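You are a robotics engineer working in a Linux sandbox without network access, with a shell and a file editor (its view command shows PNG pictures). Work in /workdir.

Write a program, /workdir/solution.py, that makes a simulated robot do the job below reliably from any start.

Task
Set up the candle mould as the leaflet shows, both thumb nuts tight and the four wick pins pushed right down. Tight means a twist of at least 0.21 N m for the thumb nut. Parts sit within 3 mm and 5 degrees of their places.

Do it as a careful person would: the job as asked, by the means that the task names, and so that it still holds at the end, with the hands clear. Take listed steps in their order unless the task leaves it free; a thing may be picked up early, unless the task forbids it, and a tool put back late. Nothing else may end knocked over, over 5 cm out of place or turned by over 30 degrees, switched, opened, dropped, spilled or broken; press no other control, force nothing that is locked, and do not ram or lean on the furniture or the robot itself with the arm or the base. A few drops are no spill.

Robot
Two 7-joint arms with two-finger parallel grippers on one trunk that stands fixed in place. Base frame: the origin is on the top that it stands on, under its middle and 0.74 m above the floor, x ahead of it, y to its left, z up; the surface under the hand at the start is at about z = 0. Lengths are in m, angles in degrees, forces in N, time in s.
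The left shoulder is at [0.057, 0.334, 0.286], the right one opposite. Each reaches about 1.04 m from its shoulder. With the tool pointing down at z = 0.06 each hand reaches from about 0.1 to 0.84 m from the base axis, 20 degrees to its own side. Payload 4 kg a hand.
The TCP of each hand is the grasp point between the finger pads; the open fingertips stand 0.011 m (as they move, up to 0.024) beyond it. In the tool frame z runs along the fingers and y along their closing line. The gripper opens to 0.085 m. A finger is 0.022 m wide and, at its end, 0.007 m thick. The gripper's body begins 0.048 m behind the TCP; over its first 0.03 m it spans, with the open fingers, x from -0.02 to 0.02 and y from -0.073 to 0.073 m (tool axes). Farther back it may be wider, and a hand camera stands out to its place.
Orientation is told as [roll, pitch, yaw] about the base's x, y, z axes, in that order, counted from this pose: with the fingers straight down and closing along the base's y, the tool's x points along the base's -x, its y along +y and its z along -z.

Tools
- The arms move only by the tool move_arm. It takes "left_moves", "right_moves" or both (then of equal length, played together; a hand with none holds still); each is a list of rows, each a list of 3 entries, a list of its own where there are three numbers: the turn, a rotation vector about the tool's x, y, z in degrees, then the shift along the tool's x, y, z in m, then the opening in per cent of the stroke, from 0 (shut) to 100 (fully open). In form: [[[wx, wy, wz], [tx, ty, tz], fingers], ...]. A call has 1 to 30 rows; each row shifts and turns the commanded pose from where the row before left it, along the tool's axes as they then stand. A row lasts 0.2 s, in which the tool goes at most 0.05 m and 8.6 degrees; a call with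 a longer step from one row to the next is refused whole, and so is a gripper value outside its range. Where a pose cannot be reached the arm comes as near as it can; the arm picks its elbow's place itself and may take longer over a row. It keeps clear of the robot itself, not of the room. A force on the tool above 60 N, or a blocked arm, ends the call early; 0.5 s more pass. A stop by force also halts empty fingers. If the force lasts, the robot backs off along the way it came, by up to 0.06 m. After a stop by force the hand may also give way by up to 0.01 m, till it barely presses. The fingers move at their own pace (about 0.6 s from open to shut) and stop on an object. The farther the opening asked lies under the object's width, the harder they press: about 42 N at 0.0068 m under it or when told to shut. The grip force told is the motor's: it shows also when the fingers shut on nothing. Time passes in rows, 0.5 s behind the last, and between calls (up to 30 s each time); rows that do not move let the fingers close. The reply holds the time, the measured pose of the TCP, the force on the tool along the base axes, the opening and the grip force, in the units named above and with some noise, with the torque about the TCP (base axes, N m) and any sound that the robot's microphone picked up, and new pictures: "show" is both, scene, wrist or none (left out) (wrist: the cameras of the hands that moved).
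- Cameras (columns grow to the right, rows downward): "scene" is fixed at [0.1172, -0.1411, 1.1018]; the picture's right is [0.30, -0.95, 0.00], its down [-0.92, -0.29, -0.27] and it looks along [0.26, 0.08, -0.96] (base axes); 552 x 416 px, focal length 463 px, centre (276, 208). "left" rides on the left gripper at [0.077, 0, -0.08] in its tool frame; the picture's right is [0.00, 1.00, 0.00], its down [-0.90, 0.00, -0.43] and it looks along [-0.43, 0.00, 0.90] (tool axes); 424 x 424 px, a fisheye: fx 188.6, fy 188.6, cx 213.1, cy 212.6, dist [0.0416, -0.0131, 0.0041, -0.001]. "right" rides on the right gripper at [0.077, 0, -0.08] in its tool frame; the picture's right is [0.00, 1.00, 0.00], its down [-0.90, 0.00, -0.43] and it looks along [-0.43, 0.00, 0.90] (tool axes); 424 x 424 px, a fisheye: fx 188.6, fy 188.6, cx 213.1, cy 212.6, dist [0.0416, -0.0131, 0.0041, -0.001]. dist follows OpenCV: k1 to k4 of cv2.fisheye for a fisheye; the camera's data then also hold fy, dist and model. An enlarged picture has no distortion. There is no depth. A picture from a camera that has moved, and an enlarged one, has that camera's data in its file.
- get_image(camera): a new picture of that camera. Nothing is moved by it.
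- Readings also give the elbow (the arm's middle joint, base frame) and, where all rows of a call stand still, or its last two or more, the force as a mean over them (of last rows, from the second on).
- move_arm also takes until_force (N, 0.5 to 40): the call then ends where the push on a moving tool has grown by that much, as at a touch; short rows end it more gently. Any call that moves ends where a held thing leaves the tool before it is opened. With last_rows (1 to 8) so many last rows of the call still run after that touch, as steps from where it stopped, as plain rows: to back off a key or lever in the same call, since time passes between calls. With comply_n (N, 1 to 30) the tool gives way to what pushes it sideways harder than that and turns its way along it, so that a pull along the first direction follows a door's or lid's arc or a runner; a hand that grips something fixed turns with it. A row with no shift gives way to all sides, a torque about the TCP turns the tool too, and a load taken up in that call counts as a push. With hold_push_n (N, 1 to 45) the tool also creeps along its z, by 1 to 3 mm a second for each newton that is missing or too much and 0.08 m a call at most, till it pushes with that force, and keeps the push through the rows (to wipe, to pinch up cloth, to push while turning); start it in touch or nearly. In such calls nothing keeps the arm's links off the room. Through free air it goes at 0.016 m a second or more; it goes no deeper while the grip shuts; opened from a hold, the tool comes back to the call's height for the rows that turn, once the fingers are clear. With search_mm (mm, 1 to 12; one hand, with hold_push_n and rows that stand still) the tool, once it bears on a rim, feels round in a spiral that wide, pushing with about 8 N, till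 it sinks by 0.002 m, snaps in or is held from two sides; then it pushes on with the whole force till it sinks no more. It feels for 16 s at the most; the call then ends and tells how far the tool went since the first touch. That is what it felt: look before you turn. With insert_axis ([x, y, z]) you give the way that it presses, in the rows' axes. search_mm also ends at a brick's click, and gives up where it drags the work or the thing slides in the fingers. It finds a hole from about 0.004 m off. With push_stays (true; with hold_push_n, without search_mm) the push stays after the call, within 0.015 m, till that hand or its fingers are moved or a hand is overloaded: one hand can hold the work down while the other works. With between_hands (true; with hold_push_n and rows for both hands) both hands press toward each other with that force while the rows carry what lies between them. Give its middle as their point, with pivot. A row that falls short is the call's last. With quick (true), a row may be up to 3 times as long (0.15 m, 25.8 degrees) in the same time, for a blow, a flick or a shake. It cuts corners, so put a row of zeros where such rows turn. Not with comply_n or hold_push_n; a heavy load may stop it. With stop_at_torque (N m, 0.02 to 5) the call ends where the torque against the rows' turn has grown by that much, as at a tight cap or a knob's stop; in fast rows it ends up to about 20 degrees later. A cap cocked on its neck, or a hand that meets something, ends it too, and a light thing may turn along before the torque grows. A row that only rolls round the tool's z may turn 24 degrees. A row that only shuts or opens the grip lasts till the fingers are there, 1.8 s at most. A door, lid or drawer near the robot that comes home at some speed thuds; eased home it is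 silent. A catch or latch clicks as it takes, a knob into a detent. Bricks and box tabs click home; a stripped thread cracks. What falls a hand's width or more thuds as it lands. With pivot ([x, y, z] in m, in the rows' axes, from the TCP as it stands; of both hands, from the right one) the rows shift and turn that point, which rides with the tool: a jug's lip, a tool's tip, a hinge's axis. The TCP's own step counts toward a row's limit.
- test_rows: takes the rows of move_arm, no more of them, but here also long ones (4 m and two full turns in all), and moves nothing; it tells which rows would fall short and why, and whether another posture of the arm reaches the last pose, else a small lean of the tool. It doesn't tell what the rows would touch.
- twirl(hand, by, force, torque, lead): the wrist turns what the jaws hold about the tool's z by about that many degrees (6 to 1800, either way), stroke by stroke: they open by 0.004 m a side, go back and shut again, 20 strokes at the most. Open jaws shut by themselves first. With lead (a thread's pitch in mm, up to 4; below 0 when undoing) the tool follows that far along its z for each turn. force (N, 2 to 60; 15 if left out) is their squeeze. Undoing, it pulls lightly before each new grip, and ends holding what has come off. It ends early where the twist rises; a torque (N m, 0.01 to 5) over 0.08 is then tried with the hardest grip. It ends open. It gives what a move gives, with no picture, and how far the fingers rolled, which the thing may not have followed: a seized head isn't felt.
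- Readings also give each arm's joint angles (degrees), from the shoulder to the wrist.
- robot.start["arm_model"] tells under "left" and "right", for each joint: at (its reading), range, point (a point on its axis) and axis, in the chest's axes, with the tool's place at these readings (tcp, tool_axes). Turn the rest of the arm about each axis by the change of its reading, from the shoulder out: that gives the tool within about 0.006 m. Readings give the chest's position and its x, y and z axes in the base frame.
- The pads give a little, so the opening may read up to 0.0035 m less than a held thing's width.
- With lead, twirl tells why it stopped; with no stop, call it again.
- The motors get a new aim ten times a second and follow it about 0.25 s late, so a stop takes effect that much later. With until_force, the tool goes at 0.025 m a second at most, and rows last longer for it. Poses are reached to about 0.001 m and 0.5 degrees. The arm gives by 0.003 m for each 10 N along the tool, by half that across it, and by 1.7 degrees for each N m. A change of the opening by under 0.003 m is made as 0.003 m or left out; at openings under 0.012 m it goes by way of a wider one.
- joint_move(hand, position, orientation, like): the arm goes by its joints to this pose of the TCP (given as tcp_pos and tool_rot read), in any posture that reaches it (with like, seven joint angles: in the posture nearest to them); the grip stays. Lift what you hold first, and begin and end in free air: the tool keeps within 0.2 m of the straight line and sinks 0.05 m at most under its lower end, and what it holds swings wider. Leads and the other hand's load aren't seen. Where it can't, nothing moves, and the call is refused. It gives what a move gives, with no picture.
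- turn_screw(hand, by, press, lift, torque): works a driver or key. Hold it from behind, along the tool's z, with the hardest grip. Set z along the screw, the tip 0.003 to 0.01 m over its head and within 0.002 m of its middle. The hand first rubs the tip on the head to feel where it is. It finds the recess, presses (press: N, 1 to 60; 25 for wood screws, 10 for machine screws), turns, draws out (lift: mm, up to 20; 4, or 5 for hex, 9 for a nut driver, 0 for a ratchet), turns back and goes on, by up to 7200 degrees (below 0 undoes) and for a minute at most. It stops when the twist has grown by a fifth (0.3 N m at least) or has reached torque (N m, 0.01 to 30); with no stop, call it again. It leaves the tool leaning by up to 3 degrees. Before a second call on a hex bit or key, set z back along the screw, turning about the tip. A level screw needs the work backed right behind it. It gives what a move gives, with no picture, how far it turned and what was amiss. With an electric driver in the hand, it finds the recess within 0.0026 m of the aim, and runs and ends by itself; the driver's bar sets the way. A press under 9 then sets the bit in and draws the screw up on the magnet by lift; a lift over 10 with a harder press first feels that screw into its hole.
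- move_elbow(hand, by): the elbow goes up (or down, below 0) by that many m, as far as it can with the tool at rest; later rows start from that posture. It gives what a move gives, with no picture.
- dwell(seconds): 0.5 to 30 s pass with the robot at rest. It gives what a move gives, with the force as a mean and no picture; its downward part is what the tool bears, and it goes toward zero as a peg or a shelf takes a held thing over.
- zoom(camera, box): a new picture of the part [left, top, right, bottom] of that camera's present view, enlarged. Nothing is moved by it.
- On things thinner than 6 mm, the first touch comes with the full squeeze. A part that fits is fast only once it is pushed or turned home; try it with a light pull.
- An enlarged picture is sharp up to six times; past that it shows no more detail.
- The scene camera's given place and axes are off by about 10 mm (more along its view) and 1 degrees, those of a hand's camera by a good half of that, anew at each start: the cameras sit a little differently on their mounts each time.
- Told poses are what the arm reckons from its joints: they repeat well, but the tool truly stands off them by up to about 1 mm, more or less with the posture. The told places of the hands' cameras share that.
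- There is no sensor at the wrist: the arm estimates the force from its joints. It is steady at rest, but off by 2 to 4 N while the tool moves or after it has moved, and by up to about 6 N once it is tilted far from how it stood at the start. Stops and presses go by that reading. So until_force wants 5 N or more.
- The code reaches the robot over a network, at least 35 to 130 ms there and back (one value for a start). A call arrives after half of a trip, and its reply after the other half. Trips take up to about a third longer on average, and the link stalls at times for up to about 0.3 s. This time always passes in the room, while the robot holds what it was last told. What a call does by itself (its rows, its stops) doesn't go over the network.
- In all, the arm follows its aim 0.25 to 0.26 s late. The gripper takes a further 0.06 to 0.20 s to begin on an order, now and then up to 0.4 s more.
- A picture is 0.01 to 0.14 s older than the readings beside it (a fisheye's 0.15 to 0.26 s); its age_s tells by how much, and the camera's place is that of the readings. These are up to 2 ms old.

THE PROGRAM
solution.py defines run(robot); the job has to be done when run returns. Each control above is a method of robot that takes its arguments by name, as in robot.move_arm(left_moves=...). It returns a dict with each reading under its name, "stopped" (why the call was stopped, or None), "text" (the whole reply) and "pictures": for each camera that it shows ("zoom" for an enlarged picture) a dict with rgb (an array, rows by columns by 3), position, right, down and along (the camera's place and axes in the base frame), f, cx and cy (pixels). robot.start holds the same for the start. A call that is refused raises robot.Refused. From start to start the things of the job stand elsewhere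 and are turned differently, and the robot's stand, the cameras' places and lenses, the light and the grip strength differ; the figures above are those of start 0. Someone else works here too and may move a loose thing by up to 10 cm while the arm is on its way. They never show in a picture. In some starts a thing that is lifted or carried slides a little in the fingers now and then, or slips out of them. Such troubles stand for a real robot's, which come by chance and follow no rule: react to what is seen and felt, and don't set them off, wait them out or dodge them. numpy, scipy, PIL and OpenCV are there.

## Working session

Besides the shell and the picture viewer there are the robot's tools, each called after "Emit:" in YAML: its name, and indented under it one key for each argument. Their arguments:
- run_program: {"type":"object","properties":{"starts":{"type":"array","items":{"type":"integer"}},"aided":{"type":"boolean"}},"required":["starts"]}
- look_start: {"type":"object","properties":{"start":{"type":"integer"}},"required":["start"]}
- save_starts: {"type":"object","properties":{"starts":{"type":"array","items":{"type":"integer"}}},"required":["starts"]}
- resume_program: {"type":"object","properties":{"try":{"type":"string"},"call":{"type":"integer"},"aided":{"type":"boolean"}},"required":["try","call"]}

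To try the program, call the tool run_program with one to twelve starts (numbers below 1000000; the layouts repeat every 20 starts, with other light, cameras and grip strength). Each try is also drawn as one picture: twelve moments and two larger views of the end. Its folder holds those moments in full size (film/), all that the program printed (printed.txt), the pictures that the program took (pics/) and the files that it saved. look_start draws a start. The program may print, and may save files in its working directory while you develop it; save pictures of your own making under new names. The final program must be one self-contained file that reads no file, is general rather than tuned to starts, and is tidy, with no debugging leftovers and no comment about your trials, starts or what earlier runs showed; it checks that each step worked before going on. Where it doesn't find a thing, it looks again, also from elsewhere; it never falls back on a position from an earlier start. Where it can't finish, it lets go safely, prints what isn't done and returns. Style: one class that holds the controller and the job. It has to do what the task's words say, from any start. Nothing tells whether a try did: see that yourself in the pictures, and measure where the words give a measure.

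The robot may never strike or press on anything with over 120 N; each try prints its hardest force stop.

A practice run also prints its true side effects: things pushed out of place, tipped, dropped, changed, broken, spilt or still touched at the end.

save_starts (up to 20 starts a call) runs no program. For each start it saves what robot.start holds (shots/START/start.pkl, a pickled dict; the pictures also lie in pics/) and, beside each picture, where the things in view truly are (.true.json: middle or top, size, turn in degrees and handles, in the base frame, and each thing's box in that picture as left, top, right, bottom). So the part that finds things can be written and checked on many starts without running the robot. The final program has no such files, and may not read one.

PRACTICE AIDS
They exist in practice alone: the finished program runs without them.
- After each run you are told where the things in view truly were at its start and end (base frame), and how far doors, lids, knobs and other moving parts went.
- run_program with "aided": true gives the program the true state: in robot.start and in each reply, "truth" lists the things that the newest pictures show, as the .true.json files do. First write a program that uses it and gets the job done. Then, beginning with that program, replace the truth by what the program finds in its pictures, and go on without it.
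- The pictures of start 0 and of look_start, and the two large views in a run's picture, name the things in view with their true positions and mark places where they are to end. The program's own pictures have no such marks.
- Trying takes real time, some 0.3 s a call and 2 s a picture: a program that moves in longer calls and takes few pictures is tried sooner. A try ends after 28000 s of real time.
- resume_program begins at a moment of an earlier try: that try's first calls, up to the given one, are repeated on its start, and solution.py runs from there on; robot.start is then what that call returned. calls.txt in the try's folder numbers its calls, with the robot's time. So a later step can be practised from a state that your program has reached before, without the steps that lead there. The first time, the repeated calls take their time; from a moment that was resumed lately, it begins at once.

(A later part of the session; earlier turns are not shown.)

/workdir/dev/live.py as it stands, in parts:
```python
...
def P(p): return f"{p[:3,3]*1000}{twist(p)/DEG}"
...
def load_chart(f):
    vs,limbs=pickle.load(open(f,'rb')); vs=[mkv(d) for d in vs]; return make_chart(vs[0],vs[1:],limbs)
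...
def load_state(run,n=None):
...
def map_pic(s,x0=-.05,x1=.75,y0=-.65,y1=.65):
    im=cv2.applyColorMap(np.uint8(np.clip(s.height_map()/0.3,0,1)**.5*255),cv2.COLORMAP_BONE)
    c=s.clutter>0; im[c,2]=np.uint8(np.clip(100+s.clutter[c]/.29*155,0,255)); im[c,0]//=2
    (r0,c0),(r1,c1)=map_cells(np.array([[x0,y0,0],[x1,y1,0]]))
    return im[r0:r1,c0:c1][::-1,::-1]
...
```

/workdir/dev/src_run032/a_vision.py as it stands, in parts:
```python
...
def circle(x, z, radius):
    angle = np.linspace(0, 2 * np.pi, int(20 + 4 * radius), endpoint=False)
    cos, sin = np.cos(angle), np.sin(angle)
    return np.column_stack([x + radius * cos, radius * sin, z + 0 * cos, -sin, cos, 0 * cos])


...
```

```bash
cd /workdir && cat dev/tail.py | head -150; cat dev/live.py; ls runs/032_start307 | head -40
```

```text
# ---- development only
import pickle, time, traceback, sys, os
_count=[0]; _t0=time.time(); SAVE=True
_logf=[]
def log(*a):
    if not _logf: _logf.append(open('log.txt','w'))
    print(*a,file=_logf[0],flush=True)
np.set_printoptions(precision=1,suppress=True,linewidth=200)
def P(p): return f"{p[:3,3]*1000}{twist(p)/DEG}"
_truth={}
def _note(r):
    T=r.get('truth')
    if T is not None:
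        _truth['last']=T
        for t in T:
            if 'nut' in t['name'] and not _truth.get('nut'): _truth['nut']=1; log('NUT',t)
def _logcall(control,kw,r):
    a=kw.get('hand') or ('left' if 'left_moves' in kw else 'right' if 'right_moves' in kw else None)
    if a:
        extra=[l for l in r['text'].split('\n') if not l.startswith(('left','right','chest','time_s','stopped','truth','stops so'))]
        opts=' '.join(f'{k[:5]}={v}' for k,v in kw.items() if k not in('left_moves','right_moves','hand','position','orientation','like'))
        log(f"      #{_count[0]} t{r['time_s']:.0f} {control[:5]} {a[0]} {opts} {np.array(r[a+'_tcp_pos'])*1000} {np.array(r[a+'_tool_rot'])} F{np.array(r[a+'_force'])} T{np.round(np.array(r[a+'_wrist_torque'])*100).astype(int)} w{r[a+'_width']*1000:.1f} g{r[a+'_gripper_force']:.0f}",(r['stopped'] or '').replace('the force on the tool changed by as much as was asked','TOUCH').split('; the commanded')[0][:130],*[e[:400] for e in extra])
class _Spy:
    def __init__(s,r): s._r=r
    def __getattr__(s,k):
        f=getattr(s._r,k)
        if k in('start','Refused'): return f
        def g(**kw):
            if time.time()-_t0>MAXREAL[0]: raise SystemExit('real time is up')
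            try: r=f(**kw)
            except Exception as e: log('      REFUSED',k,str(e)[:300]); raise
            _count[0]+=1; _note(r); _logcall(k,kw,r)
            if k in('zoom','get_image'):
                for p in r['pictures'].values(): _truth['pic']=p
            return r
        return g
MAXREAL=[9000]
_view=MouldSetter.view
def _v(self,*a,**k):
    v=_view(self,*a,**k); v.n=_count[0]; v.pic=_truth['pic']; return v
MouldSetter.view=_v
_chart=MouldSetter.chart; _mc=make_chart; _raw=[]
def make_chart(whole,tiles,limbs):
    _raw.append(([dict(pic=v.pic,pose=v.pose,tool=v.tool,boxes=v.boxes,dist=v.dist) for v in [whole]+tiles],limbs))
    if SAVE: pickle.dump(_raw[-1],open(f'chart{_count[0]:04d}.pkl','wb'))
    _raw.clear(); return _mc(whole,tiles,limbs)
_measure=measure; _quiet=[0]
def _pack(views): return [dict(pic=v.pic,pose=v.pose,tool=v.tool,boxes=v.boxes,dist=v.dist) for v in views]
def _kind(f): return [k for k in SHAPES if SHAPES[k] is f][0]
def _draw(views,parts,screens,name):
    ims=[]
    for v in views:
        im=((v.rgb[:,:,::-1]/255.)**.7*255).astype(np.uint8).copy()
        s=parts and sight(v,parts,parts[0][1],screens)
        if s and len(s.points):
            uv,n,_=edge_pixels(s,np.eye(4)); off,w=find_edges(v,uv,n,2.)
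            for u,o,ww in zip(uv,off,w): cv2.circle(im,tuple(int(a) for a in u*16),8,(0,255,0) if ww>0 and abs(o)<1.3 else (0,0,255),-1,cv2.LINE_AA,4)
        ims.append(im)
    cv2.imwrite(name,np.hstack(ims))
def measure(views,parts,pivot,sigmas,spans=None,screens=()):
    r=_measure(views,parts,pivot,sigmas,spans,screens)
    if not _quiet[0]:
        who=sys._getframe(1).f_code.co_name.replace('<genexpr>','locate_base')
        log(f"    fit {who} {_kind(parts[0][0])} #{views[0].n} {P(inv(pivot)@r.pose)} m{r.match:.2f} n{r.count}")
        if SAVE and _truth.get('drawn')!=views[0].n:
            _truth['drawn']=views[0].n
            _draw(views,[(f,r.pose@p) for f,p in parts],screens,f'f{views[0].n:04d}.jpg')
            if r.match<.7 or who=='inspect': pickle.dump((_pack(views),[(_kind(f),p) for f,p in parts],pivot,r.pose,[(_kind(f),p) for f,p in screens]),open(f'f{views[0].n:04d}.pkl','wb'))
    return r
_identify=identify
def identify(view,kind,place,floor,screens):
    views=[view]
    _quiet[0]+=1; t=time.process_time()
    try: b=_identify(view,kind,place,floor,screens)
    finally: _quiet[0]-=1
    log(f'    identify {kind} #{views[0].n} at {place*1000} floor {floor*1000:.0f} cpu {time.process_time()-t:.0f}',b and f'{hub(b)[:3,3]*1000} lean {lean(b.pose):.0f} askew {b.askew} m{b.match:.2f} n{b.count}')
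    _draw(views,b and [(SHAPES[kind],b.pose)],screens,f'i{views[0].n:04d}.jpg')
    pickle.dump((_pack(views),kind,place,[(_kind(f),p) for f,p in screens],_truth.get('last'),floor),open(f'i{views[0].n:04d}.pkl','wb'))
    return b
_tri=triangulate
def triangulate(views,thing,screens):
    p0=thing.pose.copy(); _truth['drawn']=views[0].n; ok=_tri(views,thing,screens)
    log(f'    triangulate {thing.kind} #{views[0].n} {ok} {hub(thing)[:3,3]*1000} lean {lean(thing.pose):.0f}')
    _draw(views,[(SHAPES[thing.kind],thing.pose)],screens,f't{views[0].n:04d}.jpg')
    pickle.dump((_pack(views),thing.kind,p0,[(_kind(f),p) for f,p in screens],_truth.get('last')),open(f't{views[0].n:04d}.pkl','wb')); return ok
_ps=pin_swing
def pin_swing(views,head):
    r=_ps(views,head); view=views[-1]; log(f'    pin_swing #{view.n} {r:.1f} singles',*[round(float(_ps([v],head)),1) for v in views]); pickle.dump((_pack(views),head),open(f'p{view.n:04d}.pkl','wb')); head=view.tool@head
    im=view.rgb[:,:,::-1].copy(); cv2.circle(im,tuple(int(x) for x in project(view,apply(head@spin(0,r),(0,0,-PIN_HEAD)))),6,(0,0,255),1); cv2.imwrite(f'p{view.n:04d}.jpg',im)
    return r
def _wrap(name,show=None,quiet=False):
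    f=getattr(MouldSetter,name)
    def g(self,*a,**k):
        t=time.process_time(); _quiet[0]+=quiet
        try: r=f(self,*a,**k)
        except Exception as e:
            log(f'!! {name}: {type(e).__name__} {e}' if type(e) is RuntimeError else traceback.format_exc()); raise
        finally: _quiet[0]-=quiet
        if show:
            try: log(f'  {name} {time.process_time()-t:.0f}s',show(self,r,*a))
            except Exception: log(traceback.format_exc())
        return r
    setattr(MouldSetter,name,g)
def _state(s):
    d={k:v for k,v in s.__dict__.items() if k not in('robot','now','arms','failed')}
    d.update(clutter=s.clutter.astype(np.float16),arms=[(a.mount,a.parked,a.opening,a.held) for a in s.arms],now={k:v for k,v in s.now.items() if k not in('pictures','truth')})
    pickle.dump(d,open(f'state{_count[0]:04d}.pkl','wb'))
def _plan(p): return f"{p.arm.name} DRAG {p.thing.kind} cost {p.cost} {P(p.pick.tool)} by {p.slide[:3,3]*1000}" if p and p.hold is None else p and f"{p.arm.name} cost {p.cost:.1f} pick {p.pick.cost:.1f} put {p.put.cost:.1f} w{p.hold.width} tilt {p.tilt} {p.thing.kind} at {p.thing.pose[:3,3]*1000} lean {lean(p.thing.pose):.0f}"+(f" SPOT {p.spot[:2,3]*1000} lean {lean(p.spot):.0f}" if p.spot is not None else '')
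def _things(s): return ' '.join(f"{t.kind[:3]}{hub(t)[:2,3]*1000}{getattr(t,'evidence',0):.2f}"+'*'*t.askew for t in s.loose)
_wrap('take_stock',lambda s,r,c:f"{len(c)} charts base {s.base is not None and P(s.base)} "+_things(s))
_wrap('first_look',lambda s,r:P(s.bench))
_wrap('calibrate',lambda s,r,a:f'{r} {P(a.mount)}')
_wrap('choose',lambda s,r,*a:_plan(r))
for _n in ('fetch','aim','press','tighten','take','go_over','set_down','survey','locate_base','persist','travel','withdraw'): _wrap(_n)
_wrap('seek',lambda s,r,k,near:f'{k} {near[:3,3]*1000} missing {k!="base" and s.missing(k)}')
_wrap('suspects',lambda s,r,c,k,a:f'{k} {a} '+' '.join(str(np.rint(p[:3,3]*1000).astype(int))+f'{lean(p):.0f}' for p in r[:10]))
_wrap('look_ahead',lambda s,r:''); _wrap('plan_drag',lambda s,r,t:_plan(r)); _wrap('check_hold')
_wrap('twirl',lambda s,r,a,*b:f'{b} {r}')
_wrap('inspect',lambda s,r,a,k,seat:f'{k} {r is not None and P(inv(s.base@seat)@r)}')
_wrap('lower',lambda s,r,a,goal,d:a.held.kind+P(inv(goal)@s.tool(a)@a.held.in_hand))
_wrap('line_up',lambda s,r,a,goal,d:f'{a.held.kind} {s.offsets(a,goal).ravel()}')
_wrap('engage',lambda s,r,a,seat:f'{a.held.kind} nudge {P(inv(s.base@seat)@r)} at {s.offsets(a,r).ravel()}')
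_wrap('find_base',lambda s,r,c:f'{r} {s.base is not None and P(s.base)}')
_wrap('install',lambda s,r,k,x:(_state(s),f'=========== {k} {x} done at call {_count[0]}, t {s.now["time_s"]:.0f}, real {time.time()-_t0:.0f} cpu {time.process_time():.0f}')[1])
def _hush(f):
    def g(*a,**k):
        _quiet[0]+=1
        try: return f(*a,**k)
        finally: _quiet[0]-=1
    return g
confirm=_hush(confirm); fit_leaflet=_hush(fit_leaflet); find_furniture=_hush(find_furniture)
import ctypes,gc
def _trim(): gc.collect(); ctypes.CDLL('libc.so.6').malloc_trim(0)
_sv=MouldSetter.survey
def _survey(s,*a):
    r=_sv(s,*a); _state(s); _trim(); return r
MouldSetter.survey=_survey
_sk=MouldSetter.seek; MAXSEEK=[14]
def _seek(s,*a):
    _truth['sk']=_truth.get('sk',0)+1; _state(s); log('  SEEK',a[0],a[1][:3,3]*1000)
    if _truth['sk']>MAXSEEK[0]: raise SystemExit('too many seeks')
    try: return _sk(s,*a)
    finally: _trim()
MouldSetter.seek=_seek
def restore(robot,f):
    s=MouldSetter.__new__(MouldSetter); d=pickle.load(open(f,'rb')); st=pickle.load(open(os.path.dirname(f)+'/start.pkl','rb'))
    class R: start=st
    s.__init__(R); s.robot=_Spy(robot); d.pop('now'); s.now.update(robot.start)
import os,pickle,glob,time,sys
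exec(''.join(open('/workdir/src/'+f).read() for f in sorted(os.listdir('/workdir/src'))))
np.set_printoptions(precision=1,suppress=True,linewidth=200)
NAMES={'silicone plug':'plug','mould tube':'tube','wick pin':'pin','pouring plate':'plate','pin guide bar':'bar','spacer':'spacer','mould base':'base','thumb nut':'nut'}
def P(p): return f"{p[:3,3]*1000}{twist(p)/DEG}"
def mkv(d):
    v=make_view(d['pic'],d['pose']); v.tool=d['tool']; v.boxes=d['boxes']; v.dist=d['dist']; return v
def load_chart(f):
    vs,limbs=pickle.load(open(f,'rb')); vs=[mkv(d) for d in vs]; return make_chart(vs[0],vs[1:],limbs)
def chart_pic(ch):
    l=ch.colours
    return np.uint8(np.clip(np.dstack([l['light']+2*l['blue'],l['light']+l['yellow'],l['light']+2*l['red']+l['yellow']])*90+128,0,255)*(0.3+0.7*ch.seen[...,None]))[::-1,::-1]
def load_state(run,n=None):
    d0=f'/workdir/runs/{run}/'; fs=sorted(glob.glob(d0+'state*.pkl')); f=fs[-1] if n is None else d0+f'state{n:04d}.pkl'
    d=pickle.load(open(f,'rb')); st=pickle.load(open(d0+'start.pkl','rb'))
    class R: start=st
    s=MouldSetter(R)
    old='placed' not in d
    for a,x in zip(s.arms,d.pop('arms')):
        a.parked,a.opening,a.held=x[1:4]
        if not old: a.mount=x[0]
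    s.now.update(d.pop('now',{}))
    for t in d['loose']: t.askew=getattr(t,'askew',False)
    s.__dict__.update(d); s.clutter=s.clutter.astype(np.float32); return s
def map_pic(s,x0=-.05,x1=.75,y0=-.65,y1=.65):
    im=cv2.applyColorMap(np.uint8(np.clip(s.height_map()/0.3,0,1)**.5*255),cv2.COLORMAP_BONE)
    c=s.clutter>0; im[c,2]=np.uint8(np.clip(100+s.clutter[c]/.29*155,0,255)); im[c,0]//=2
    (r0,c0),(r1,c1)=map_cells(np.array([[x0,y0,0],[x1,y1,0]]))
    return im[r0:r1,c0:c1][::-1,::-1]
def crop(im,x0=-.05,x1=.75,y0=-.65,y1=.65):
    (r0,c0),(r1,c1)=map_cells(np.array([[x0,y0,0],[x1,y1,0]])); return im[::-1,::-1][r0:r1,c0:c1][::-1,::-1]
import json
def pic_of(d,n):
    calls=[int(l.split()[0]) for l in open(d+'/calls.txt') if l.split() and l.split()[-1] in('zoom','get_image')]
    fs=sorted((int(os.path.basename(g).split('_')[0]),g) for g in glob.glob(d+'/pics/*.png')); fs=[g for k,g in fs if k>0]
    g=fs[calls.index(n)]; j=json.load(open(g[:-3]+'json')); j['rgb']=cv2.imread(g)[:,:,::-1].copy(); return j
calls.txt
chart0031.pkl
chart0038.pkl
chart0050.pkl
chart0062.pkl
chart0116.pkl
chart0126.pkl
chart0460.pkl
chart0473.pkl
chart0495.pkl
chart0517.pkl
chart0531.pkl
chart0553.pkl
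chart0591.pkl
chart0624.pkl
chart0646.pkl
chart0680.pkl
chart0702.pkl
chart0771.pkl
chart0784.pkl
chart0806.pkl
chart0823.pkl
chart0840.pkl
chart0874.pkl
chart0904.pkl
chart0931.pkl
chart0963.pkl
chart0988.pkl
chart1015.pkl
chart1056.pkl
chart1069.pkl
chart1091.pkl
chart1105.pkl
chart1118.pkl
chart1144.pkl
chart1166.pkl
chart1191.pkl
chart1223.pkl
chart1249.pkl
chart1279.pkl
```

```bash
cd /workdir && grep -n -i "spacer\|TROUBLE\|slip" runs/032_start307/log.txt | cut -c1-220 | head -90
```

```text
1:DROPS {'plug': (), 'tube': (), 'plate': (1,), 'spacer': (2,), 'bar': (1, 2), 'nut': (1, 5), 'pin': ()}
211:    fit locate spacer #251 [ 1.  -1.3 -0. ][ 0. -0. -0.] m0.87 n117
214:    fit locate spacer #254 [-0.2  0.1 -0.2][-0.  0. -0.] m0.96 n164
220:    fit look_in_hand spacer #261 [-0.4 -0.   0.4][-0.2  0.2 -0. ] m0.83 n128
397:!! line_up: RuntimeError the plate has slipped out
398:!! engage: RuntimeError the plate has slipped out
399:!! install: RuntimeError the plate has slipped out
411:  choose 0s left cost 0.7 pick 0.0 put 0.0 w20 tilt 0 spacer at [274.3 169.4   0. ] lean 0
414:    fit locate spacer #434 [ 0.3  0.4 -0. ][ 0.  0. -0.] m0.89 n115
417:    fit locate spacer #437 [-0.2 -0.3 -0.1][0. 0. 0.] m0.95 n166
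425:DROPPED spacer [405.2 -89.7 260.1] to seat 116
427:!! travel: RuntimeError the spacer has slipped out
428:!! aim: RuntimeError the spacer has slipped out
429:!! install: RuntimeError the spacer has slipped out
430:  SEEK spacer [405.2 -89.7  12. ]
433:    identify spacer #450 at [405.2 -89.7  12. ] floor 124 cpu 1 None
440:  suspects 1s spacer False [ 398 -336   20]0 [222  20   0]0 [ 254 -108    0]0 [ 472 -292    0]0
444:    identify spacer #477 at [222.  20.   0.] floor 0 cpu 1 None
447:    identify spacer #481 at [ 254. -108.    0.] floor 0 cpu 1 None
450:    identify spacer #485 at [ 472. -292.    0.] floor 0 cpu 2 None
453:  suspects 1s spacer False [ 398 -336   20]0 [226  16   0]0 [ 252 -108    0]0 [ 406 -272    0]0 [ 472 -270    0]0 [ 462 -104    0]0
456:    identify spacer #499 at [ 406. -272.    0.] floor 0 cpu 1 None
459:    identify spacer #503 at [ 472. -270.    0.] floor 0 cpu 1 None
462:    identify spacer #507 at [ 462. -104.    0.] floor 0 cpu 1 None
465:  suspects 1s spacer False [ 398 -336   20]0 [232  22   0]0 [ 252 -108    0]0 [ 472 -270    0]0 [ 462 -112    0]0
471:  suspects 1s spacer True [ 398 -336   20]0 [474 -18  20]0 [ 476 -138   20]0 [474  42  20]0 [474 -78  20]0 [ 476 -186   20]0 [232  22   0]0 [ 252 -108    0]0 [ 462 -262    0]0 [ 462 -112    0]0
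474:    identify spacer #535 at [474. -18.  20.] floor 21 cpu 1 None
477:    identify spacer #539 at [ 476. -138.   20.] floor 21 cpu 0 None
480:    identify spacer #543 at [474.  42.  20.] floor 21 cpu 1 None
483:  suspects 2s spacer True [ 398 -338   20]0 [474 -18  20]0 [ 476 -138   20]0 [474  42  20]0 [474 -78  20]0 [ 476 -186   20]0 [232  22   0]0 [ 252 -108    0]0 [ 472 -270    0]0 [ 462 -120    0]0
486:    identify spacer #557 at [474. -78.  20.] floor 21 cpu 0 [475.3 -85.3  23.6] lean 99 askew True m0.61 n40
494:    fit triangulate spacer #557 [-0.  0. -0.][ 0.   0.  -0.8] m0.50 n25
495:    fit triangulate spacer #557 [ 2.9  1.7 13.5][ 0.   6.6 -0.9] m0.59 n87
496:    fit triangulate spacer #557 [ 0. -2. -7.][-0.  -0.3 -0.2] m0.34 n57
497:    fit triangulate spacer #557 [ 0.3 -3.9  1.6][-0.  -1.7 -0.1] m0.31 n35
498:    fit triangulate spacer #557 [-2.3  0.6  0.1][ 0.  -0.   0.1] m0.63 n17
499:    fit triangulate spacer #565 [ 0.  -0.4 -0.2][-0.  0. -0.] m0.67 n22
500:    fit triangulate spacer #569 [-2.8  0.2  0.9][-0.   0.2 -0.1] m0.38 n23
501:    fit settle spacer #557 [-0.8 -4.5  0.1][-0.   0.  -0.2] m0.41 n28
502:    triangulate spacer #557 False [476.5 -83.9  10.1] lean 90
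505:    identify spacer #573 at [ 476. -186.   20.] floor 21 cpu 1 None
508:    identify spacer #577 at [ 462. -120.    0.] floor 0 cpu 1 None
514:  suspects 2s spacer True [ 398 -338   20]0 [ 476 -138   20]0 [474 -18  20]0 [474 -78  20]0 [906 136  20]0 [ 252 -108    0]0 [232  12   0]0 [ 462 -116    0]0 [ 482 -306    0]0 [ 558 -232   20]0
519:    identify spacer #598 at [ 482. -306.    0.] floor 0 cpu 1 None
522:    identify spacer #602 at [ 558. -232.   20.] floor 40 cpu 1 [ 569.1 -222.9   55.4] lean 92 askew True m0.73 n59
527:    fit triangulate spacer #602 [-0.2 20.9 -0. ][-0.  -0.   0.4] m0.59 n51
528:    fit triangulate spacer #602 [  0.4   1.5 -36.9][ 0.1 -5.1 -0. ] m0.27 n76
529:    fit triangulate spacer #602 [ 1.  -0.  -0.3][-0.4  5.5 -0.5] m0.32 n94
530:    fit triangulate spacer #602 [ 0.   0.  -0.5][ 0.  -0.1  0.1] m0.34 n106
531:    fit triangulate spacer #602 [ 0. -0. -0.][-0.  -0.1  0.2] m0.59 n52
532:    fit triangulate spacer #606 [ 1.  -0.  -0.1][-0.  -0.   0.3] m0.23 n28
533:    fit triangulate spacer #610 [-0.2  0.3 -0.1][-0.   0.1  0.2] m0.25 n23
534:    triangulate spacer #602 False [ 597.8 -223.6   86.6] lean 92
537:    identify spacer #614 at [546.  62.  20.] floor 5 cpu 1 None
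540:  suspects 2s spacer True [ 398 -338   20]0 [474 -18  20]0 [ 476 -138   20]0 [474 -78  20]0 [906 136  20]0 [ 252 -110    0]0 [232  12   0]0 [448 -98   0]0 [ 484 -278    0]0 [ 822 -810    0]0
543:    identify spacer #628 at [ 598. -214.   20.] floor 113 cpu 1 None
546:    identify spacer #632 at [ 596. -242.   20.] floor 104 cpu 1 None
549:    identify spacer #636 at [ 482. -342.    0.] floor 0 cpu 1 None
552:  suspects 1s spacer True [ 398 -338   20]0 [ 476 -138   20]0 [474 -18  20]0 [474 -78  20]0 [ 252 -110    0]0 [228  24   0]0 [ 486 -310    0]0 [ 628 -674    0]0 [ 720 -666    0]0 [ 748 -518    0]0
555:    identify spacer #650 at [ 540. -230.   20.] floor 7 cpu 1 None
577:    identify spacer #662 at [-106. -228.    0.] floor 0 cpu 1 None
582:    identify spacer #668 at [ -48. -588.    0.] floor 0 cpu 1 None
586:  suspects 1s spacer True [ 398 -338   20]0 [ 476 -138   20]0 [474 -78  20]0 [474 -18  20]0 [544 -84  20]0 [ 544 -112   20]0 [ 252 -110    0]0 [232  12   0]0 [450 -90   0]0 [ 482 -308    0]0
589:    identify spacer #684 at [544. -84.  20.] floor 8 cpu 1 None
592:    identify spacer #688 at [ 544. -112.   20.] floor 9 cpu 1 None
595:    identify spacer #692 at [450. -90.   0.] floor 0 cpu 1 None
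598:  suspects 1s spacer True [ 398 -338   20]0 [ 476 -138   20]0 [474 -78  20]0 [474 -18  20]0 [544 -84  20]0 [ 544 -112   20]0 [ 252 -110    0]0 [232  12   0]0 [ 464 -114    0]0 [ 480 -280    0]0
601:    identify spacer #706 at [552.  80.  20.] floor 15 cpu 0 None
607:    identify spacer #714 at [ 586. -136.   20.] floor 88 cpu 1 None
610:    identify spacer #718 at [ 464. -404.    0.] floor 0 cpu 1 None
611:  seek 48s spacer [405.2 -89.7  12. ] missing 1
612:  choose 1s left cost 12.7 pick 2.0 put 3.0 w20 tilt -30 spacer at [ 397.5 -338.     0. ] lean 0
618:    fit locate spacer #726 [-0.4 -0.9  0. ][ 0. -0.  0.] m0.98 n121
621:    fit locate spacer #729 [ 0.2  0.3 -0.1][-0. -0.  0.] m0.98 n157
627:    fit look_in_hand spacer #736 [0.2 0.  0.2][ 0.1 -0.2 -0. ] m0.89 n117
631:    fit look_in_hand spacer #740 [-0.1  0.   0.1][ 0.1 -0.  -0. ] m0.91 n116
634:  line_up 0s spacer [-0.2 -0.2 46. ]
636:    fit look_in_hand spacer #744 [ 0.1 -0.  -0.1][-0. -0.  0.] m0.88 n114
637:  engage 0s spacer nudge [0. 0. 0.][ 0. -0. -0.] at [-0.3 -0.4 35.7]
639:    fit look_in_hand spacer #746 [-0. -0.  0.][-0.1  0.2  0. ] m0.83 n83
641:    fit look_in_hand spacer #748 [-0.1  0.   0.1][ 0.1 -0.1 -0. ] m0.87 n86
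642:  lower 0s spacer[ 0.5 -0.2  0.3][-0.  -0.3 -0.2]
652:    fit inspect spacer #757 [-0.1 -0.4  0.3][ 0.  -0.1 -0. ] m0.97 n128
653:  inspect 0s spacer [-0.1 -0.4  0.3][ 0.  -0.1 -0. ]
654:  install 2s =========== spacer -137.5 done at call 757, t 1149, real 913 cpu 106
655:!! take: RuntimeError no spacer is to be seen
656:!! install: RuntimeError no spacer is to be seen
657:  SEEK spacer [384.1 -69.1  -0.4]
660:    identify spacer #761 at [384.1 -69.1  -0.4] floor 124 cpu 1 None
667:  suspects 1s spacer False [ 254 -108    0]0 [226  20   0]0 [ 480 -274    0]0
```

```bash
cd /workdir && grep -n "choose\|!! \|seek \|DROPPED\|=======\|locate spacer" runs/032_start307/log.txt | awk -F: '$1>655' | grep -v "install: \|take: \|persist" | cut -c1-200 | head -70
```

```text
830:  seek 56s spacer [384.1 -69.1  -0.4] missing 1
1005:  seek 57s spacer [384.1 -69.1  -0.4] missing 1
1069:  seek 20s spacer [384.1 -69.1  -0.4] missing 0
1070:  choose 38s left cost 9.8 pick 3.5 put 0.0 w20 tilt 0 bar at [475.2 -50.3  10.7] lean 0 SPOT [354.6 170.5] lean 0
1086:DROPPED bar [480.3 -49.8 198. ] to seat 254
1088:!! fetch: RuntimeError the bar has slipped out
1124:  seek 7s bar [480.3 -49.8  12. ] missing 0
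1125:  choose 37s left cost 47.1 pick 12.0 put 0.0 w20 tilt 90 spacer at [484.7 -99.4  10. ] lean 90 SPOT [394.6 170.6] lean 90
1128:    fit locate spacer #1500 [ 11.3 -10.1   0. ][0.  0.  0.9] m0.52 n47
1131:    fit locate spacer #1503 [ 2.  -0.2  0. ][-0.   0.   0.1] m0.35 n36
1132:    fit locate spacer #1504 [-14.1  -0.3  -0.1][ 0.   0.  -0.2] m0.33 n32
1133:!! fetch: RuntimeError the spacer is not where it was
1245:!! go_over: RuntimeError no hand can get over a place
1302:  seek 60s spacer [ 486.  -109.5   10. ] missing 1
1419:!! go_over: RuntimeError no hand can get over a place
1504:  seek 63s spacer [384.1 -69.1  -0.4] missing 0
1505:  choose 1s left cost 10.2 pick 0.0 put 0.0 w20 tilt 45 spacer at [-58.2 541.4  10. ] lean 90
1508:    fit locate spacer #2089 [-12.5  -2.4  -0. ][-0.   0.   1.3] m0.24 n22
1511:    fit locate spacer #2092 [-4.9 -3.8  0. ][ 0.   0.  -1.9] m0.29 n27
1512:    fit locate spacer #2093 [-4.8 -3.7 -0. ][ 0.  -0.  -1.8] m0.19 n16
1513:!! fetch: RuntimeError the spacer is not where it was
```

```bash
cd /workdir && for s in 303 304 310; do echo == $s; grep -n "choose\|!! \|seek \|DROPPED\|=======\|triangulate nut #[0-9]* [TF]" runs/032_start$s/log.txt | grep -v "install: \|take: \|persist" | tail -22 | cut -c1-200; ls runs/032_start$s | grep state | tail -3; done
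```

```text
== 303
714:!! aim: RuntimeError the nut has slipped out
747:  seek 13s nut [ 400.4 -216.   153.8] missing 0
748:  choose 3s left cost 11.2 pick 0.0 put 1.0 w30 tilt 15 nut at [ 292.4 -369.7    0. ] lean 0 SPOT [ 348.6 -306.7] lean 0
766:  choose 0s right cost 1.8 pick 0.0 put 0.0 w30 tilt 0 nut at [ 348.9 -307.5    0. ] lean 0
782:DROPPED nut [ 382.7 -261.4  230. ] to seat 49
784:!! travel: RuntimeError the nut has slipped out
785:!! aim: RuntimeError the nut has slipped out
791:  seek 1s nut [ 382.7 -261.4   12. ] missing 0
792:  choose 4s right cost 27.0 pick 7.5 put 0.0 w30 tilt -45 nut at [ 376.3 -271.4   -0.1] lean 0 SPOT [ 346.1 -386.7] lean 0
811:  choose 0s right cost 4.0 pick 0.0 put 3.0 w30 tilt 0 nut at [ 346.8 -387.     0. ] lean 0
841:  install 6s =========== nut -137.5 done at call 910, t 1303, real 1338 cpu 106
842:!! choose: RuntimeError the nut cannot be reached
921:    triangulate nut #1036 False [ 394.4 -109.6  109.3] lean 9
988:  seek 94s nut [ 482.8 -138.    15. ] missing 1
1129:  seek 104s nut [395.7 -78.5  -0.3] missing 1
1269:    triangulate nut #1648 False [ 394.5 -166.2  121.1] lean 3
1276:  seek 94s nut [395.7 -78.5  -0.3] missing 1
1314:    triangulate nut #1713 True [ 483.4 -138.4   15.2] lean 90
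1315:  seek 11s nut [395.7 -78.5  -0.3] missing 0
1316:!! choose: RuntimeError the nut cannot be reached
1445:    triangulate nut #1941 False [ 261.7 -546.1   12. ] lean 12
1462:  seek 87s nut [ 483.4 -138.4   15.2] missing 1
state1725.pkl
state1977.pkl
state2095.pkl
== 304
1056:  choose 45s left cost 27.5 pick 2.5 put 2.0 w30 tilt 60 nut at [453.3 260.1  15. ] lean 90 SPOT [373.3 259.8] lean 0
1076:  choose 0s right cost 2.1 pick 0.0 put 0.0 w30 tilt 0 nut at [373.4 259.7   0. ] lean 0
1127:  install 116s =========== nut -137.5 done at call 1141, t 1936, real 1905 cpu 378
1128:!! choose: RuntimeError the nut cannot be reached
1135:  seek 1s nut [ 240.2 -217.9    7.9] missing 0
1136:!! choose: RuntimeError the nut cannot be reached
1163:!! travel: RuntimeError there is no free way for the right arm
1180:!! travel: RuntimeError there is no free way for the left arm
1232:    triangulate nut #1297 False [273.8  -2.  105.9] lean 106
1253:    triangulate nut #1317 False [279.7  51.5 106.7] lean 9
1268:  seek 74s nut [ 242.3 -215.8    7.9] missing 1
1300:    triangulate nut #1385 False [373.1  31.3  15.2] lean 92
1307:!! travel: RuntimeError there is no free way for the right arm
1310:!! travel: RuntimeError there is no free way for the left arm
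1351:    triangulate nut #1467 False [269.2   8.  118. ] lean 107
1391:    triangulate nut #1524 False [272.   -8.1 105.2] lean 10
1414:  seek 80s nut [275.   22.4   0.2] missing 1
1443:!! travel: RuntimeError there is no free way for the right arm
1446:!! travel: RuntimeError there is no free way for the left arm
1481:    triangulate nut #1666 False [280.6 109.1 119.2] lean 62
1504:    triangulate nut #1695 False [262.5  -5.1 119. ] lean 56
1553:  seek 73s nut [275.   22.4   0.2] missing 1
state1571.pkl
state1789.pkl
state1829.pkl
== 310
595:!! set_down: RuntimeError the nut has slipped out
612:  seek 5s nut [376.3 258.4  12. ] missing 0
613:  choose 8s left cost 32.9 pick 2.5 put 3.0 w30 tilt -30 nut at [439.2 105.9  15.9] lean 180 SPOT [444.3 311.8] lean 90
621:!! fetch: RuntimeError the hand cannot get at the nut
626:  choose 8s right cost 33.7 pick 1.0 put 1.0 w30 tilt 45 nut at [438.7 105.7  16. ] lean 180 SPOT [444.3 311.8] lean 90
637:!! fetch: RuntimeError the hand cannot get at the nut
642:  choose 10s left cost 37.5 pick 5.5 put 3.0 w30 tilt -30 nut at [437.9 105.8  16. ] lean 180 SPOT [444.3 311.8] lean 90
653:!! fetch: RuntimeError the hand cannot get at the nut
658:  choose 11s left cost 40.3 pick 10.5 put 1.0 w30 tilt 45 nut at [439.  106.4  16. ] lean 180 SPOT [444.3 311.8] lean 90
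666:!! fetch: RuntimeError the hand cannot get at the nut
671:  choose 10s right cost 42.7 pick 11.0 put 1.0 w30 tilt 45 nut at [439.  105.3  16. ] lean 180 SPOT [444.3 311.8] lean 90
682:!! fetch: RuntimeError the hand cannot get at the nut
687:  choose 12s left cost 50.3 pick 18.5 put 3.0 w30 tilt -30 nut at [438. 106.  16.] lean 180 SPOT [444.3 311.8] lean 90
698:!! fetch: RuntimeError the hand cannot get at the nut
703:  choose 1s right cost 1.4 pick 0.0 put 0.0 w14 tilt 0 pin at [ 441.6 -192.5    6. ] lean 0
747:  install 2s =========== pin -90 done at call 721, t 1195, real 1148 cpu 139
748:  choose 1s right cost 0.3 pick 0.0 put 0.0 w14 tilt 0 pin at [ 441.3 -231.2    6. ] lean 0
792:  install 2s =========== pin -30 done at call 764, t 1251, real 1273 cpu 141
793:  choose 1s right cost 0.5 pick 0.0 put 0.0 w14 tilt 0 pin at [ 441.8 -268.9    6. ] lean 0
834:  install 2s =========== pin 30 done at call 804, t 1304, real 1379 cpu 143
835:  choose 0s right cost 0.6 pick 0.0 put 0.0 w14 tilt 0 pin at [ 442.4 -308.8    6. ] lean 0
876:  install 2s =========== pin 90 done at call 844, t 1358, real 1514 cpu 145
state0764.pkl
state0804.pkl
state0844.pkl
```

```bash
cd /workdir && sed -n 596,702p runs/032_start310/log.txt | cut -c1-210; ls runs/032_start310 | grep state
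```

```text
!! take: RuntimeError the nut has slipped out
!! install: RuntimeError the nut has slipped out
      #574 t876 move_ l  [376.  258.5 239.5] [ 42.2   2.7 135.7] F[-1.5  1.5  0.2] T[-33 -21  -2] w41.6 g0 
      #575 t877 move_ l  [375.9 258.5 248.7] [ 42.2   2.7 135.7] F[-3.   1.4  0.3] T[-27 -22  16] w41.6 g0 
  SEEK nut [376.3 258.4  12. ]
      #576 t880 joint l  [376.4 258.4 225.3] [  0.1  -0.1 150.1] F[-2.4  1.  -1.6] T[-12 -31  -9] w41.6 g0 
      #578 t883 move_ l  [376.3 258.6 225.1] [  0.1  -0.1 150.1] F[-2.2  0.9 -1.6] T[-12 -31  -9] w85.1 g0 
    identify nut #579 at [376.3 258.4  12. ] floor 0 cpu 3 None
      #580 t891 joint l  [378.  134.5 419.9] [-0.2 -0.2 43.1] F[-1.3  0.7 -0.3] T[-17 -12 -22] w85.1 g0 
      #582 t893 move_ l  [378.1 134.6 419.7] [-0.2 -0.1 43.2] F[-1.5  0.3 -0.5] T[-15 -15 -24] w85.1 g0 
      #590 t895 joint l  [260.4 208.5 420.7] [-0.2  0.  43.1] F[-2.1  1.4  0.7] T[-22 -45  -9] w85.1 g0 
      #592 t897 move_ l  [260.9 208.2 420.5] [-0.1  0.  43.1] F[-2.4  0.8  0.4] T[-14 -51  -8] w85.1 g0 
  suspects 1s nut False [438 106  15]0 [236 -10   0]0 [440 110   0]0 [ 750 -366    0]0
      #600 t902 joint l  [438.3 105.9 224.8] [ 0.1 -0.1 90.2] F[-1.8  1.   1.3] T[-42 -24  14] w85.1 g0 
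      #602 t904 move_ l  [438.  106.1 224.9] [ 0.  -0.1 90.2] F[-1.8  0.9  1.7] T[-36 -22  10] w85.1 g0 
    identify nut #603 at [438. 106.  15.] floor 0 cpu 1 [439.2 105.9   7.9] lean 180 askew False m0.77 n127
  seek 5s nut [376.3 258.4  12. ] missing 0
  choose 8s left cost 32.9 pick 2.5 put 3.0 w30 tilt -30 nut at [439.2 105.9  15.9] lean 180 SPOT [444.3 311.8] lean 90
      #604 t915 move_ l  [438.  106.1 224.9] [ 0.  -0.1 90.2] F[-2.   0.9  1.6] T[-36 -26  11] w42.4 g0 
      #605 t921 joint l  [442.4 111.9 224.9] [   0.2  -29.9 -119.9] F[-1.9  1.6 -0.4] T[-40 -12  12] w42.4 g0 
    fit locate nut #607 [-0.8  0.3 -0. ][-0.  0. -0.] m0.62 n131
      #608 t923 move_ l  [441.6 111.9 224.9] [   0.2  -29.9 -120. ] F[-1.6  1.3 -0.8] T[-35  -5  12] w42.4 g0 
      #609 t931 move_ l until=9 [441.3 112.2  55.6] [  -0.4  -30.1 -119.7] F[-2.8  2.2 -0.3] T[-34 -30  41] w42.4 g0 
    fit locate nut #610 [ 0.4 -0.5 -0. ][-0.  0.  0.] m0.56 n131
      #611 t933 move_ l until=9 [442.5 109.9  31.5] [   0.5  -30.  -120.5] F[-1.6  0.6  1.8] T[-21 -30  22] w42.4 g1 stopped in row 8 (left hand): TOUCH
!! fetch: RuntimeError the hand cannot get at the nut
!! take: RuntimeError the hand cannot get at the nut
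!! install: RuntimeError the hand cannot get at the nut
      #612 t935 move_ l  [442.4 110.3  52.1] [   0.5  -30.  -120.4] F[-1.6  1.5 -0.3] T[-32 -24   2] w42.4 g0 
      #613 t936 move_ l  [442.7 109.5 225.2] [   0.5  -29.8 -120.4] F[-2.2  2.3 -0.4] T[-38 -27  18] w42.4 g0 
  choose 8s right cost 33.7 pick 1.0 put 1.0 w30 tilt 45 nut at [438.7 105.7  16. ] lean 180 SPOT [444.3 311.8] lean 90
      #614 t946 move_ r  [  47.4 -594.   419.7] [  0.1   0.1 178.1] F[-1.   1.5 -0.1] T[-44  -7   8] w41.6 g0 
      #615 t950 joint l  [384.9 488.  328.7] [  15.9   -2.5 -155.2] F[-2.4 -1.3 -0.4] T[ 17 -56   9] w42.4 g0 
      #616 t955 joint l  [ 70.5 595.1 420.3] [  0.2   0.  178.1] F[-2.1  1.4  0.5] T[-24 -34 -12] w42.4 g0 
      #618 t959 joint r  [ 466.7 -444.9  333.4] [  -2.    22.7 -115.2] F[-1.  -1.   1.6] T[-26 -26   8] w41.6 g0 
      #619 t962 joint r  [444.6  95.  225.1] [  0.3  44.9 -59.8] F[0.2 0.5 1.3] T[-24  13  -9] w41.6 g0 
    fit locate nut #621 [-0.8 -0.  -0. ][-0. -0.  0.] m0.78 n97
      #622 t964 move_ r  [444.3  95.7 225.1] [ -0.2  45.3 -60.2] F[0.6 1.  2.3] T[-42  15   8] w41.6 g0 
      #623 t972 move_ r until=9 [444.3  94.   54.4] [ -0.2  44.6 -60.1] F[0.2 1.7 3.7] T[-55   4  16] w41.6 g0 
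    fit locate nut #624 [ 0.   0.1 -0.3][ 0.  0. -0.] m0.87 n160
      #625 t975 move_ r until=9 [445.5  95.8  35.2] [  1.2  45.3 -59.1] F[-0.1  1.2  0.4] T[ 1 34  4] w41.6 g0 stopped in row 7 (right hand): TOUCH
!! fetch: RuntimeError the hand cannot get at the nut
!! take: RuntimeError the hand cannot get at the nut
!! install: RuntimeError the hand cannot get at the nut
      #626 t976 move_ r  [445.3  95.4  54.8] [  1.2  45.2 -59.1] F[0.2 0.7 0.3] T[ 0 20 12] w41.6 g0 
      #627 t977 move_ r  [446.3  96.5 224.4] [  1.1  45.1 -59.2] F[0.5 1.5 0.4] T[-18   4  -2] w41.6 g0 
  choose 10s left cost 37.5 pick 5.5 put 3.0 w30 tilt -30 nut at [437.9 105.8  16. ] lean 180 SPOT [444.3 311.8] lean 90
      #628 t988 move_ l  [ 70.7 595.1 420.1] [  0.2   0.  178.1] F[-2.4  1.   0.7] T[-18 -37 -14] w42.4 g0 
      #629 t992 joint r  [ 468.1 -451.4  333.2] [  -0.8   23.9 -114.5] F[0.3 2.6 1.7] T[-67  19 -16] w41.6 g0 
      #630 t995 joint r  [  46.5 -594.   420. ] [ -0.1  -0.1 177.9] F[ 0.2 -0.2  0.9] T[-7 21 -9] w41.6 g0 
      #632 t999 joint l  [387.  506.8 351. ] [  8.8 -12.7 153.2] F[-2.   1.7  0.8] T[-38 -27  16] w42.4 g0 
      #633 t1003 joint l  [442.  100.8 224.8] [ -0.2 -30.1 130.2] F[-1.3  0.9  1. ] T[-29 -18  -7] w42.4 g0 
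    fit locate nut #635 [ 1.1  0.3 -0. ][ 0. -0. -0.] m0.72 n151
      #636 t1005 move_ l  [443.2 100.8 225.1] [ -0.1 -30.1 130.2] F[-1.5  2.2  1.9] T[-54 -20   1] w42.4 g0 
      #637 t1012 move_ l until=9 [443.3  99.9  55.7] [  0.2 -30.  129.6] F[-2.7  0.2  1.7] T[-21 -40  -7] w42.4 g0 
    fit locate nut #638 [ 0.   0.3 -0. ][0. 0. 0.] m0.57 n133
      #639 t1015 move_ l until=9 [443.9 100.7  36.9] [  0.1 -30.  129.6] F[-3.3 -0.3  2.3] T[-14 -49 -13] w42.4 g0 stopped in row 6 (left hand): TOUCH
!! fetch: RuntimeError the hand cannot get at the nut
!! take: RuntimeError the hand cannot get at the nut
!! install: RuntimeError the hand cannot get at the nut
      #640 t1016 move_ l  [444.2 100.3  57. ] [  0.2 -29.9 129.6] F[-3.7  0.2 -1.3] T[-12 -36 -39] w42.4 g0 
      #641 t1018 move_ l  [442.8 100.8 225.7] [  0.2 -29.9 129.6] F[-1.7  0.9 -0.2] T[-26 -28 -18] w42.4 g0 
  choose 11s left cost 40.3 pick 10.5 put 1.0 w30 tilt 45 nut at [439.  106.4  16. ] lean 180 SPOT [444.3 311.8] lean 90
      #642 t1029 move_ l  [442.8 100.8 224.9] [  0.2 -30.  129.6] F[-1.8  1.  -0.4] T[-27 -26 -18] w42.4 g0 
      #643 t1036 joint l  [443.4 118.5 225. ] [ 0.1 44.8 70. ] F[-2.4  0.9  1. ] T[-28 -24  11] w42.4 g0 
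    fit locate nut #645 [-0.3 -0.8 -0. ][-0. -0.  0.] m0.82 n105
      #646 t1038 move_ l  [443.3 117.6 224.8] [ 0.1 45.3 70. ] F[-2.4  1.2  0.9] T[-27 -18  25] w42.4 g0 
      #647 t1046 move_ l until=9 [442.9 116.7  54.5] [ 0.2 44.9 70.5] F[-3.2  1.4  1.4] T[ -9 -31  46] w42.4 g0 
    fit locate nut #648 [ 0.3 -0.3 -0.3][-0.  0.  0.] m0.86 n161
      #649 t1048 move_ l until=9 [443.6 116.4  35.4] [-0.3 45.2 69.6] F[-2.3  1.3  1.4] T[-19 -27  24] w42.4 g0 stopped in row 7 (left hand): TOUCH
!! fetch: RuntimeError the hand cannot get at the nut
!! take: RuntimeError the hand cannot get at the nut
!! install: RuntimeError the hand cannot get at the nut
      #650 t1049 move_ l  [443.5 116.7  55.9] [-0.3 45.1 69.6] F[-3.1  2.6 -1.4] T[-54  -6  11] w42.4 g0 
      #651 t1051 move_ l  [443.7 116.3 224.7] [-0.3 45.  69.6] F[-2.5  2.3  1.1] T[-29 -15  24] w42.4 g0 
  choose 10s right cost 42.7 pick 11.0 put 1.0 w30 tilt 45 nut at [439.  105.3  16. ] lean 180 SPOT [444.3 311.8] lean 90
      #652 t1062 move_ r  [  47.4 -594.2  419.7] [ -0.2  -0.1 178. ] F[0.7 0.6 0.8] T[-24  28 -12] w41.6 g0 
      #653 t1064 joint l  [381.  476.8 319.5] [  4.5  23.6 118.4] F[-2.6 -0.4 -0.1] T[ 14 -39   2] w42.4 g0 
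      #654 t1067 joint l  [ 70.  594.8 420.3] [  0.1   0.  178. ] F[-2.3  0.1  0.2] T[  0 -37 -12] w42.4 g0 
      #656 t1071 joint r  [ 466.4 -444.9  333.2] [  -2.1   22.7 -114.8] F[-0.6  1.4  0.4] T[-44 -19   6] w41.6 g0 
      #657 t1075 joint r  [445.1  94.5 224.6] [  0.   44.9 -60.3] F[0.6 0.3 2.4] T[-32  18  17] w41.6 g0 
    fit locate nut #659 [-1.2  0.3 -0. ][-0. -0.  0.] m0.79 n97
      #660 t1077 move_ r  [444.3  95.5 224.8] [  0.   44.9 -59.8] F[-0.5  0.8  0.9] T[-24  14   9] w41.6 g0 
      #661 t1085 move_ r until=9 [443.4  95.8  54.3] [  0.   45.  -59.8] F[-0.6 -0.2  2.5] T[-12   2   2] w41.6 g0 
    fit locate nut #662 [ 0.1  0.4 -0.4][ 0.  0. -0.] m0.85 n157
      #663 t1087 move_ r until=9 [445.4  96.4  35.1] [  0.6  45.7 -59.8] F[0.1 0.4 3.7] T[-35   8  18] w41.6 g0 stopped in row 7 (right hand): TOUCH
!! fetch: RuntimeError the hand cannot get at the nut
!! take: RuntimeError the hand cannot get at the nut
!! install: RuntimeError the hand cannot get at the nut
      #664 t1088 move_ r  [445.2  96.1  55.4] [  0.5  45.6 -59.7] F[-0.8  0.6 -0.2] T[-17  22  14] w41.6 g0 
      #665 t1090 move_ r  [445.6  96.5 225. ] [  0.5  45.5 -59.8] F[0.8 1.9 1. ] T[-27  33   7] w41.6 g0 
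  choose 12s left cost 50.3 pick 18.5 put 3.0 w30 tilt -30 nut at [438. 106.  16.] lean 180 SPOT [444.3 311.8] lean 90
      #666 t1102 move_ l  [ 70.2 594.9 420.2] [  0.1   0.  178. ] F[-2.4 -0.5  1.1] T[  6 -40 -16] w42.4 g0 
      #667 t1106 joint r  [ 467.2 -451.6  333.3] [  -1.2   24.  -114.4] F[1.3 1.7 1.9] T[-57  11  19] w41.6 g0 
      #668 t1109 joint r  [  47.  -593.8  420. ] [  0.1   0.  178.1] F[0.6 0.6 0.3] T[-20  19  -2] w41.6 g0 
      #670 t1115 joint l  [383.2 486.1 328.6] [  15.3   -3.  -155.4] F[-3.5  1.5  0.4] T[-33 -28   8] w42.4 g0 
      #671 t1119 joint l  [441.6 111.3 224.7] [   0.2  -29.8 -120.2] F[-2.   2.1  0.5] T[-36 -13  30] w42.4 g0 
    fit locate nut #673 [ 0.7  0.2 -0. ][-0.  0.  0.] m0.65 n138
      #674 t1121 move_ l  [441.9 111.5 224.8] [  -0.4  -29.9 -120. ] F[-2.6  2.1  1.9] T[-27 -31  31] w42.4 g0 
      #675 t1129 move_ l until=9 [440.7 111.9  55.7] [  -0.3  -30.3 -119.7] F[-3.2  2.6  1.5] T[-38 -47  36] w42.4 g0 
    fit locate nut #676 [ 0.2 -0.3 -0. ][-0. -0. -0.] m0.57 n133
      #677 t1131 move_ l until=9 [442.6 110.3  31.8] [   0.7  -30.4 -120.4] F[-3.3 -0.8  7.7] T[-43 -44  25] w42.4 g1 
!! fetch: RuntimeError the hand cannot get at the nut
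!! take: RuntimeError the hand cannot get at the nut
!! install: RuntimeError the hand cannot get at the nut
!! persist: RuntimeError the hand cannot get at the nut
FAILED nut the hand cannot get at the nut
state0076.pkl
state0106.pkl
state0140.pkl
state0170.pkl
state0201.pkl
state0231.pkl
state0262.pkl
state0295.pkl
state0330.pkl
state0366.pkl
state0397.pkl
state0424.pkl
state0459.pkl
state0475.pkl
state0536.pkl
state0575.pkl
state0721.pkl
state0764.pkl
state0804.pkl
state0844.pkl
```

```bash
cd /workdir && python - <<'E'
import cv2,numpy as np
d='runs/032_start310/'
ims=[cv2.resize(cv2.imread(d+f),(400,400)) for f in ('i0603.jpg','f0610.jpg','f0624.jpg','f0648.jpg')]
exec(open('dev/live.py').read())
ch=load_chart(d+'chart0599.pkl') if os.path.exists(d+'chart0599.pkl') else None
print(sorted(glob.glob(d+'chart*'))[-4:])
s=load_state('032_start310',575)
m=map_pic(s,0.2,0.6,-0.1,0.3); m=cv2.resize(m,(800,800),interpolation=cv2.INTER_NEAREST)
cv2.circle(m,(int((0.3-0.106)*2000),int((0.6-0.439)*2000)),30,(0,255,0),2)
cv2.imwrite('v/a.png',np.hstack([np.vstack([np.hstack(ims[:2]),np.hstack(ims[2:])]),m]))
print([P(r) for r in s.rests],P(s.base))
E
```

```text
['runs/032_start310/chart0063.pkl', 'runs/032_start310/chart0076.pkl', 'runs/032_start310/chart0589.pkl', 'runs/032_start310/chart0599.pkl']
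['[255.4  51.    8.6][ 0.9 -0.2 90.2]', '[475.2  50.2  10.6][ 0.2 -0.2 90. ]'] [356.8  35.2  -0. ][-0.  -0.  92.9]
```

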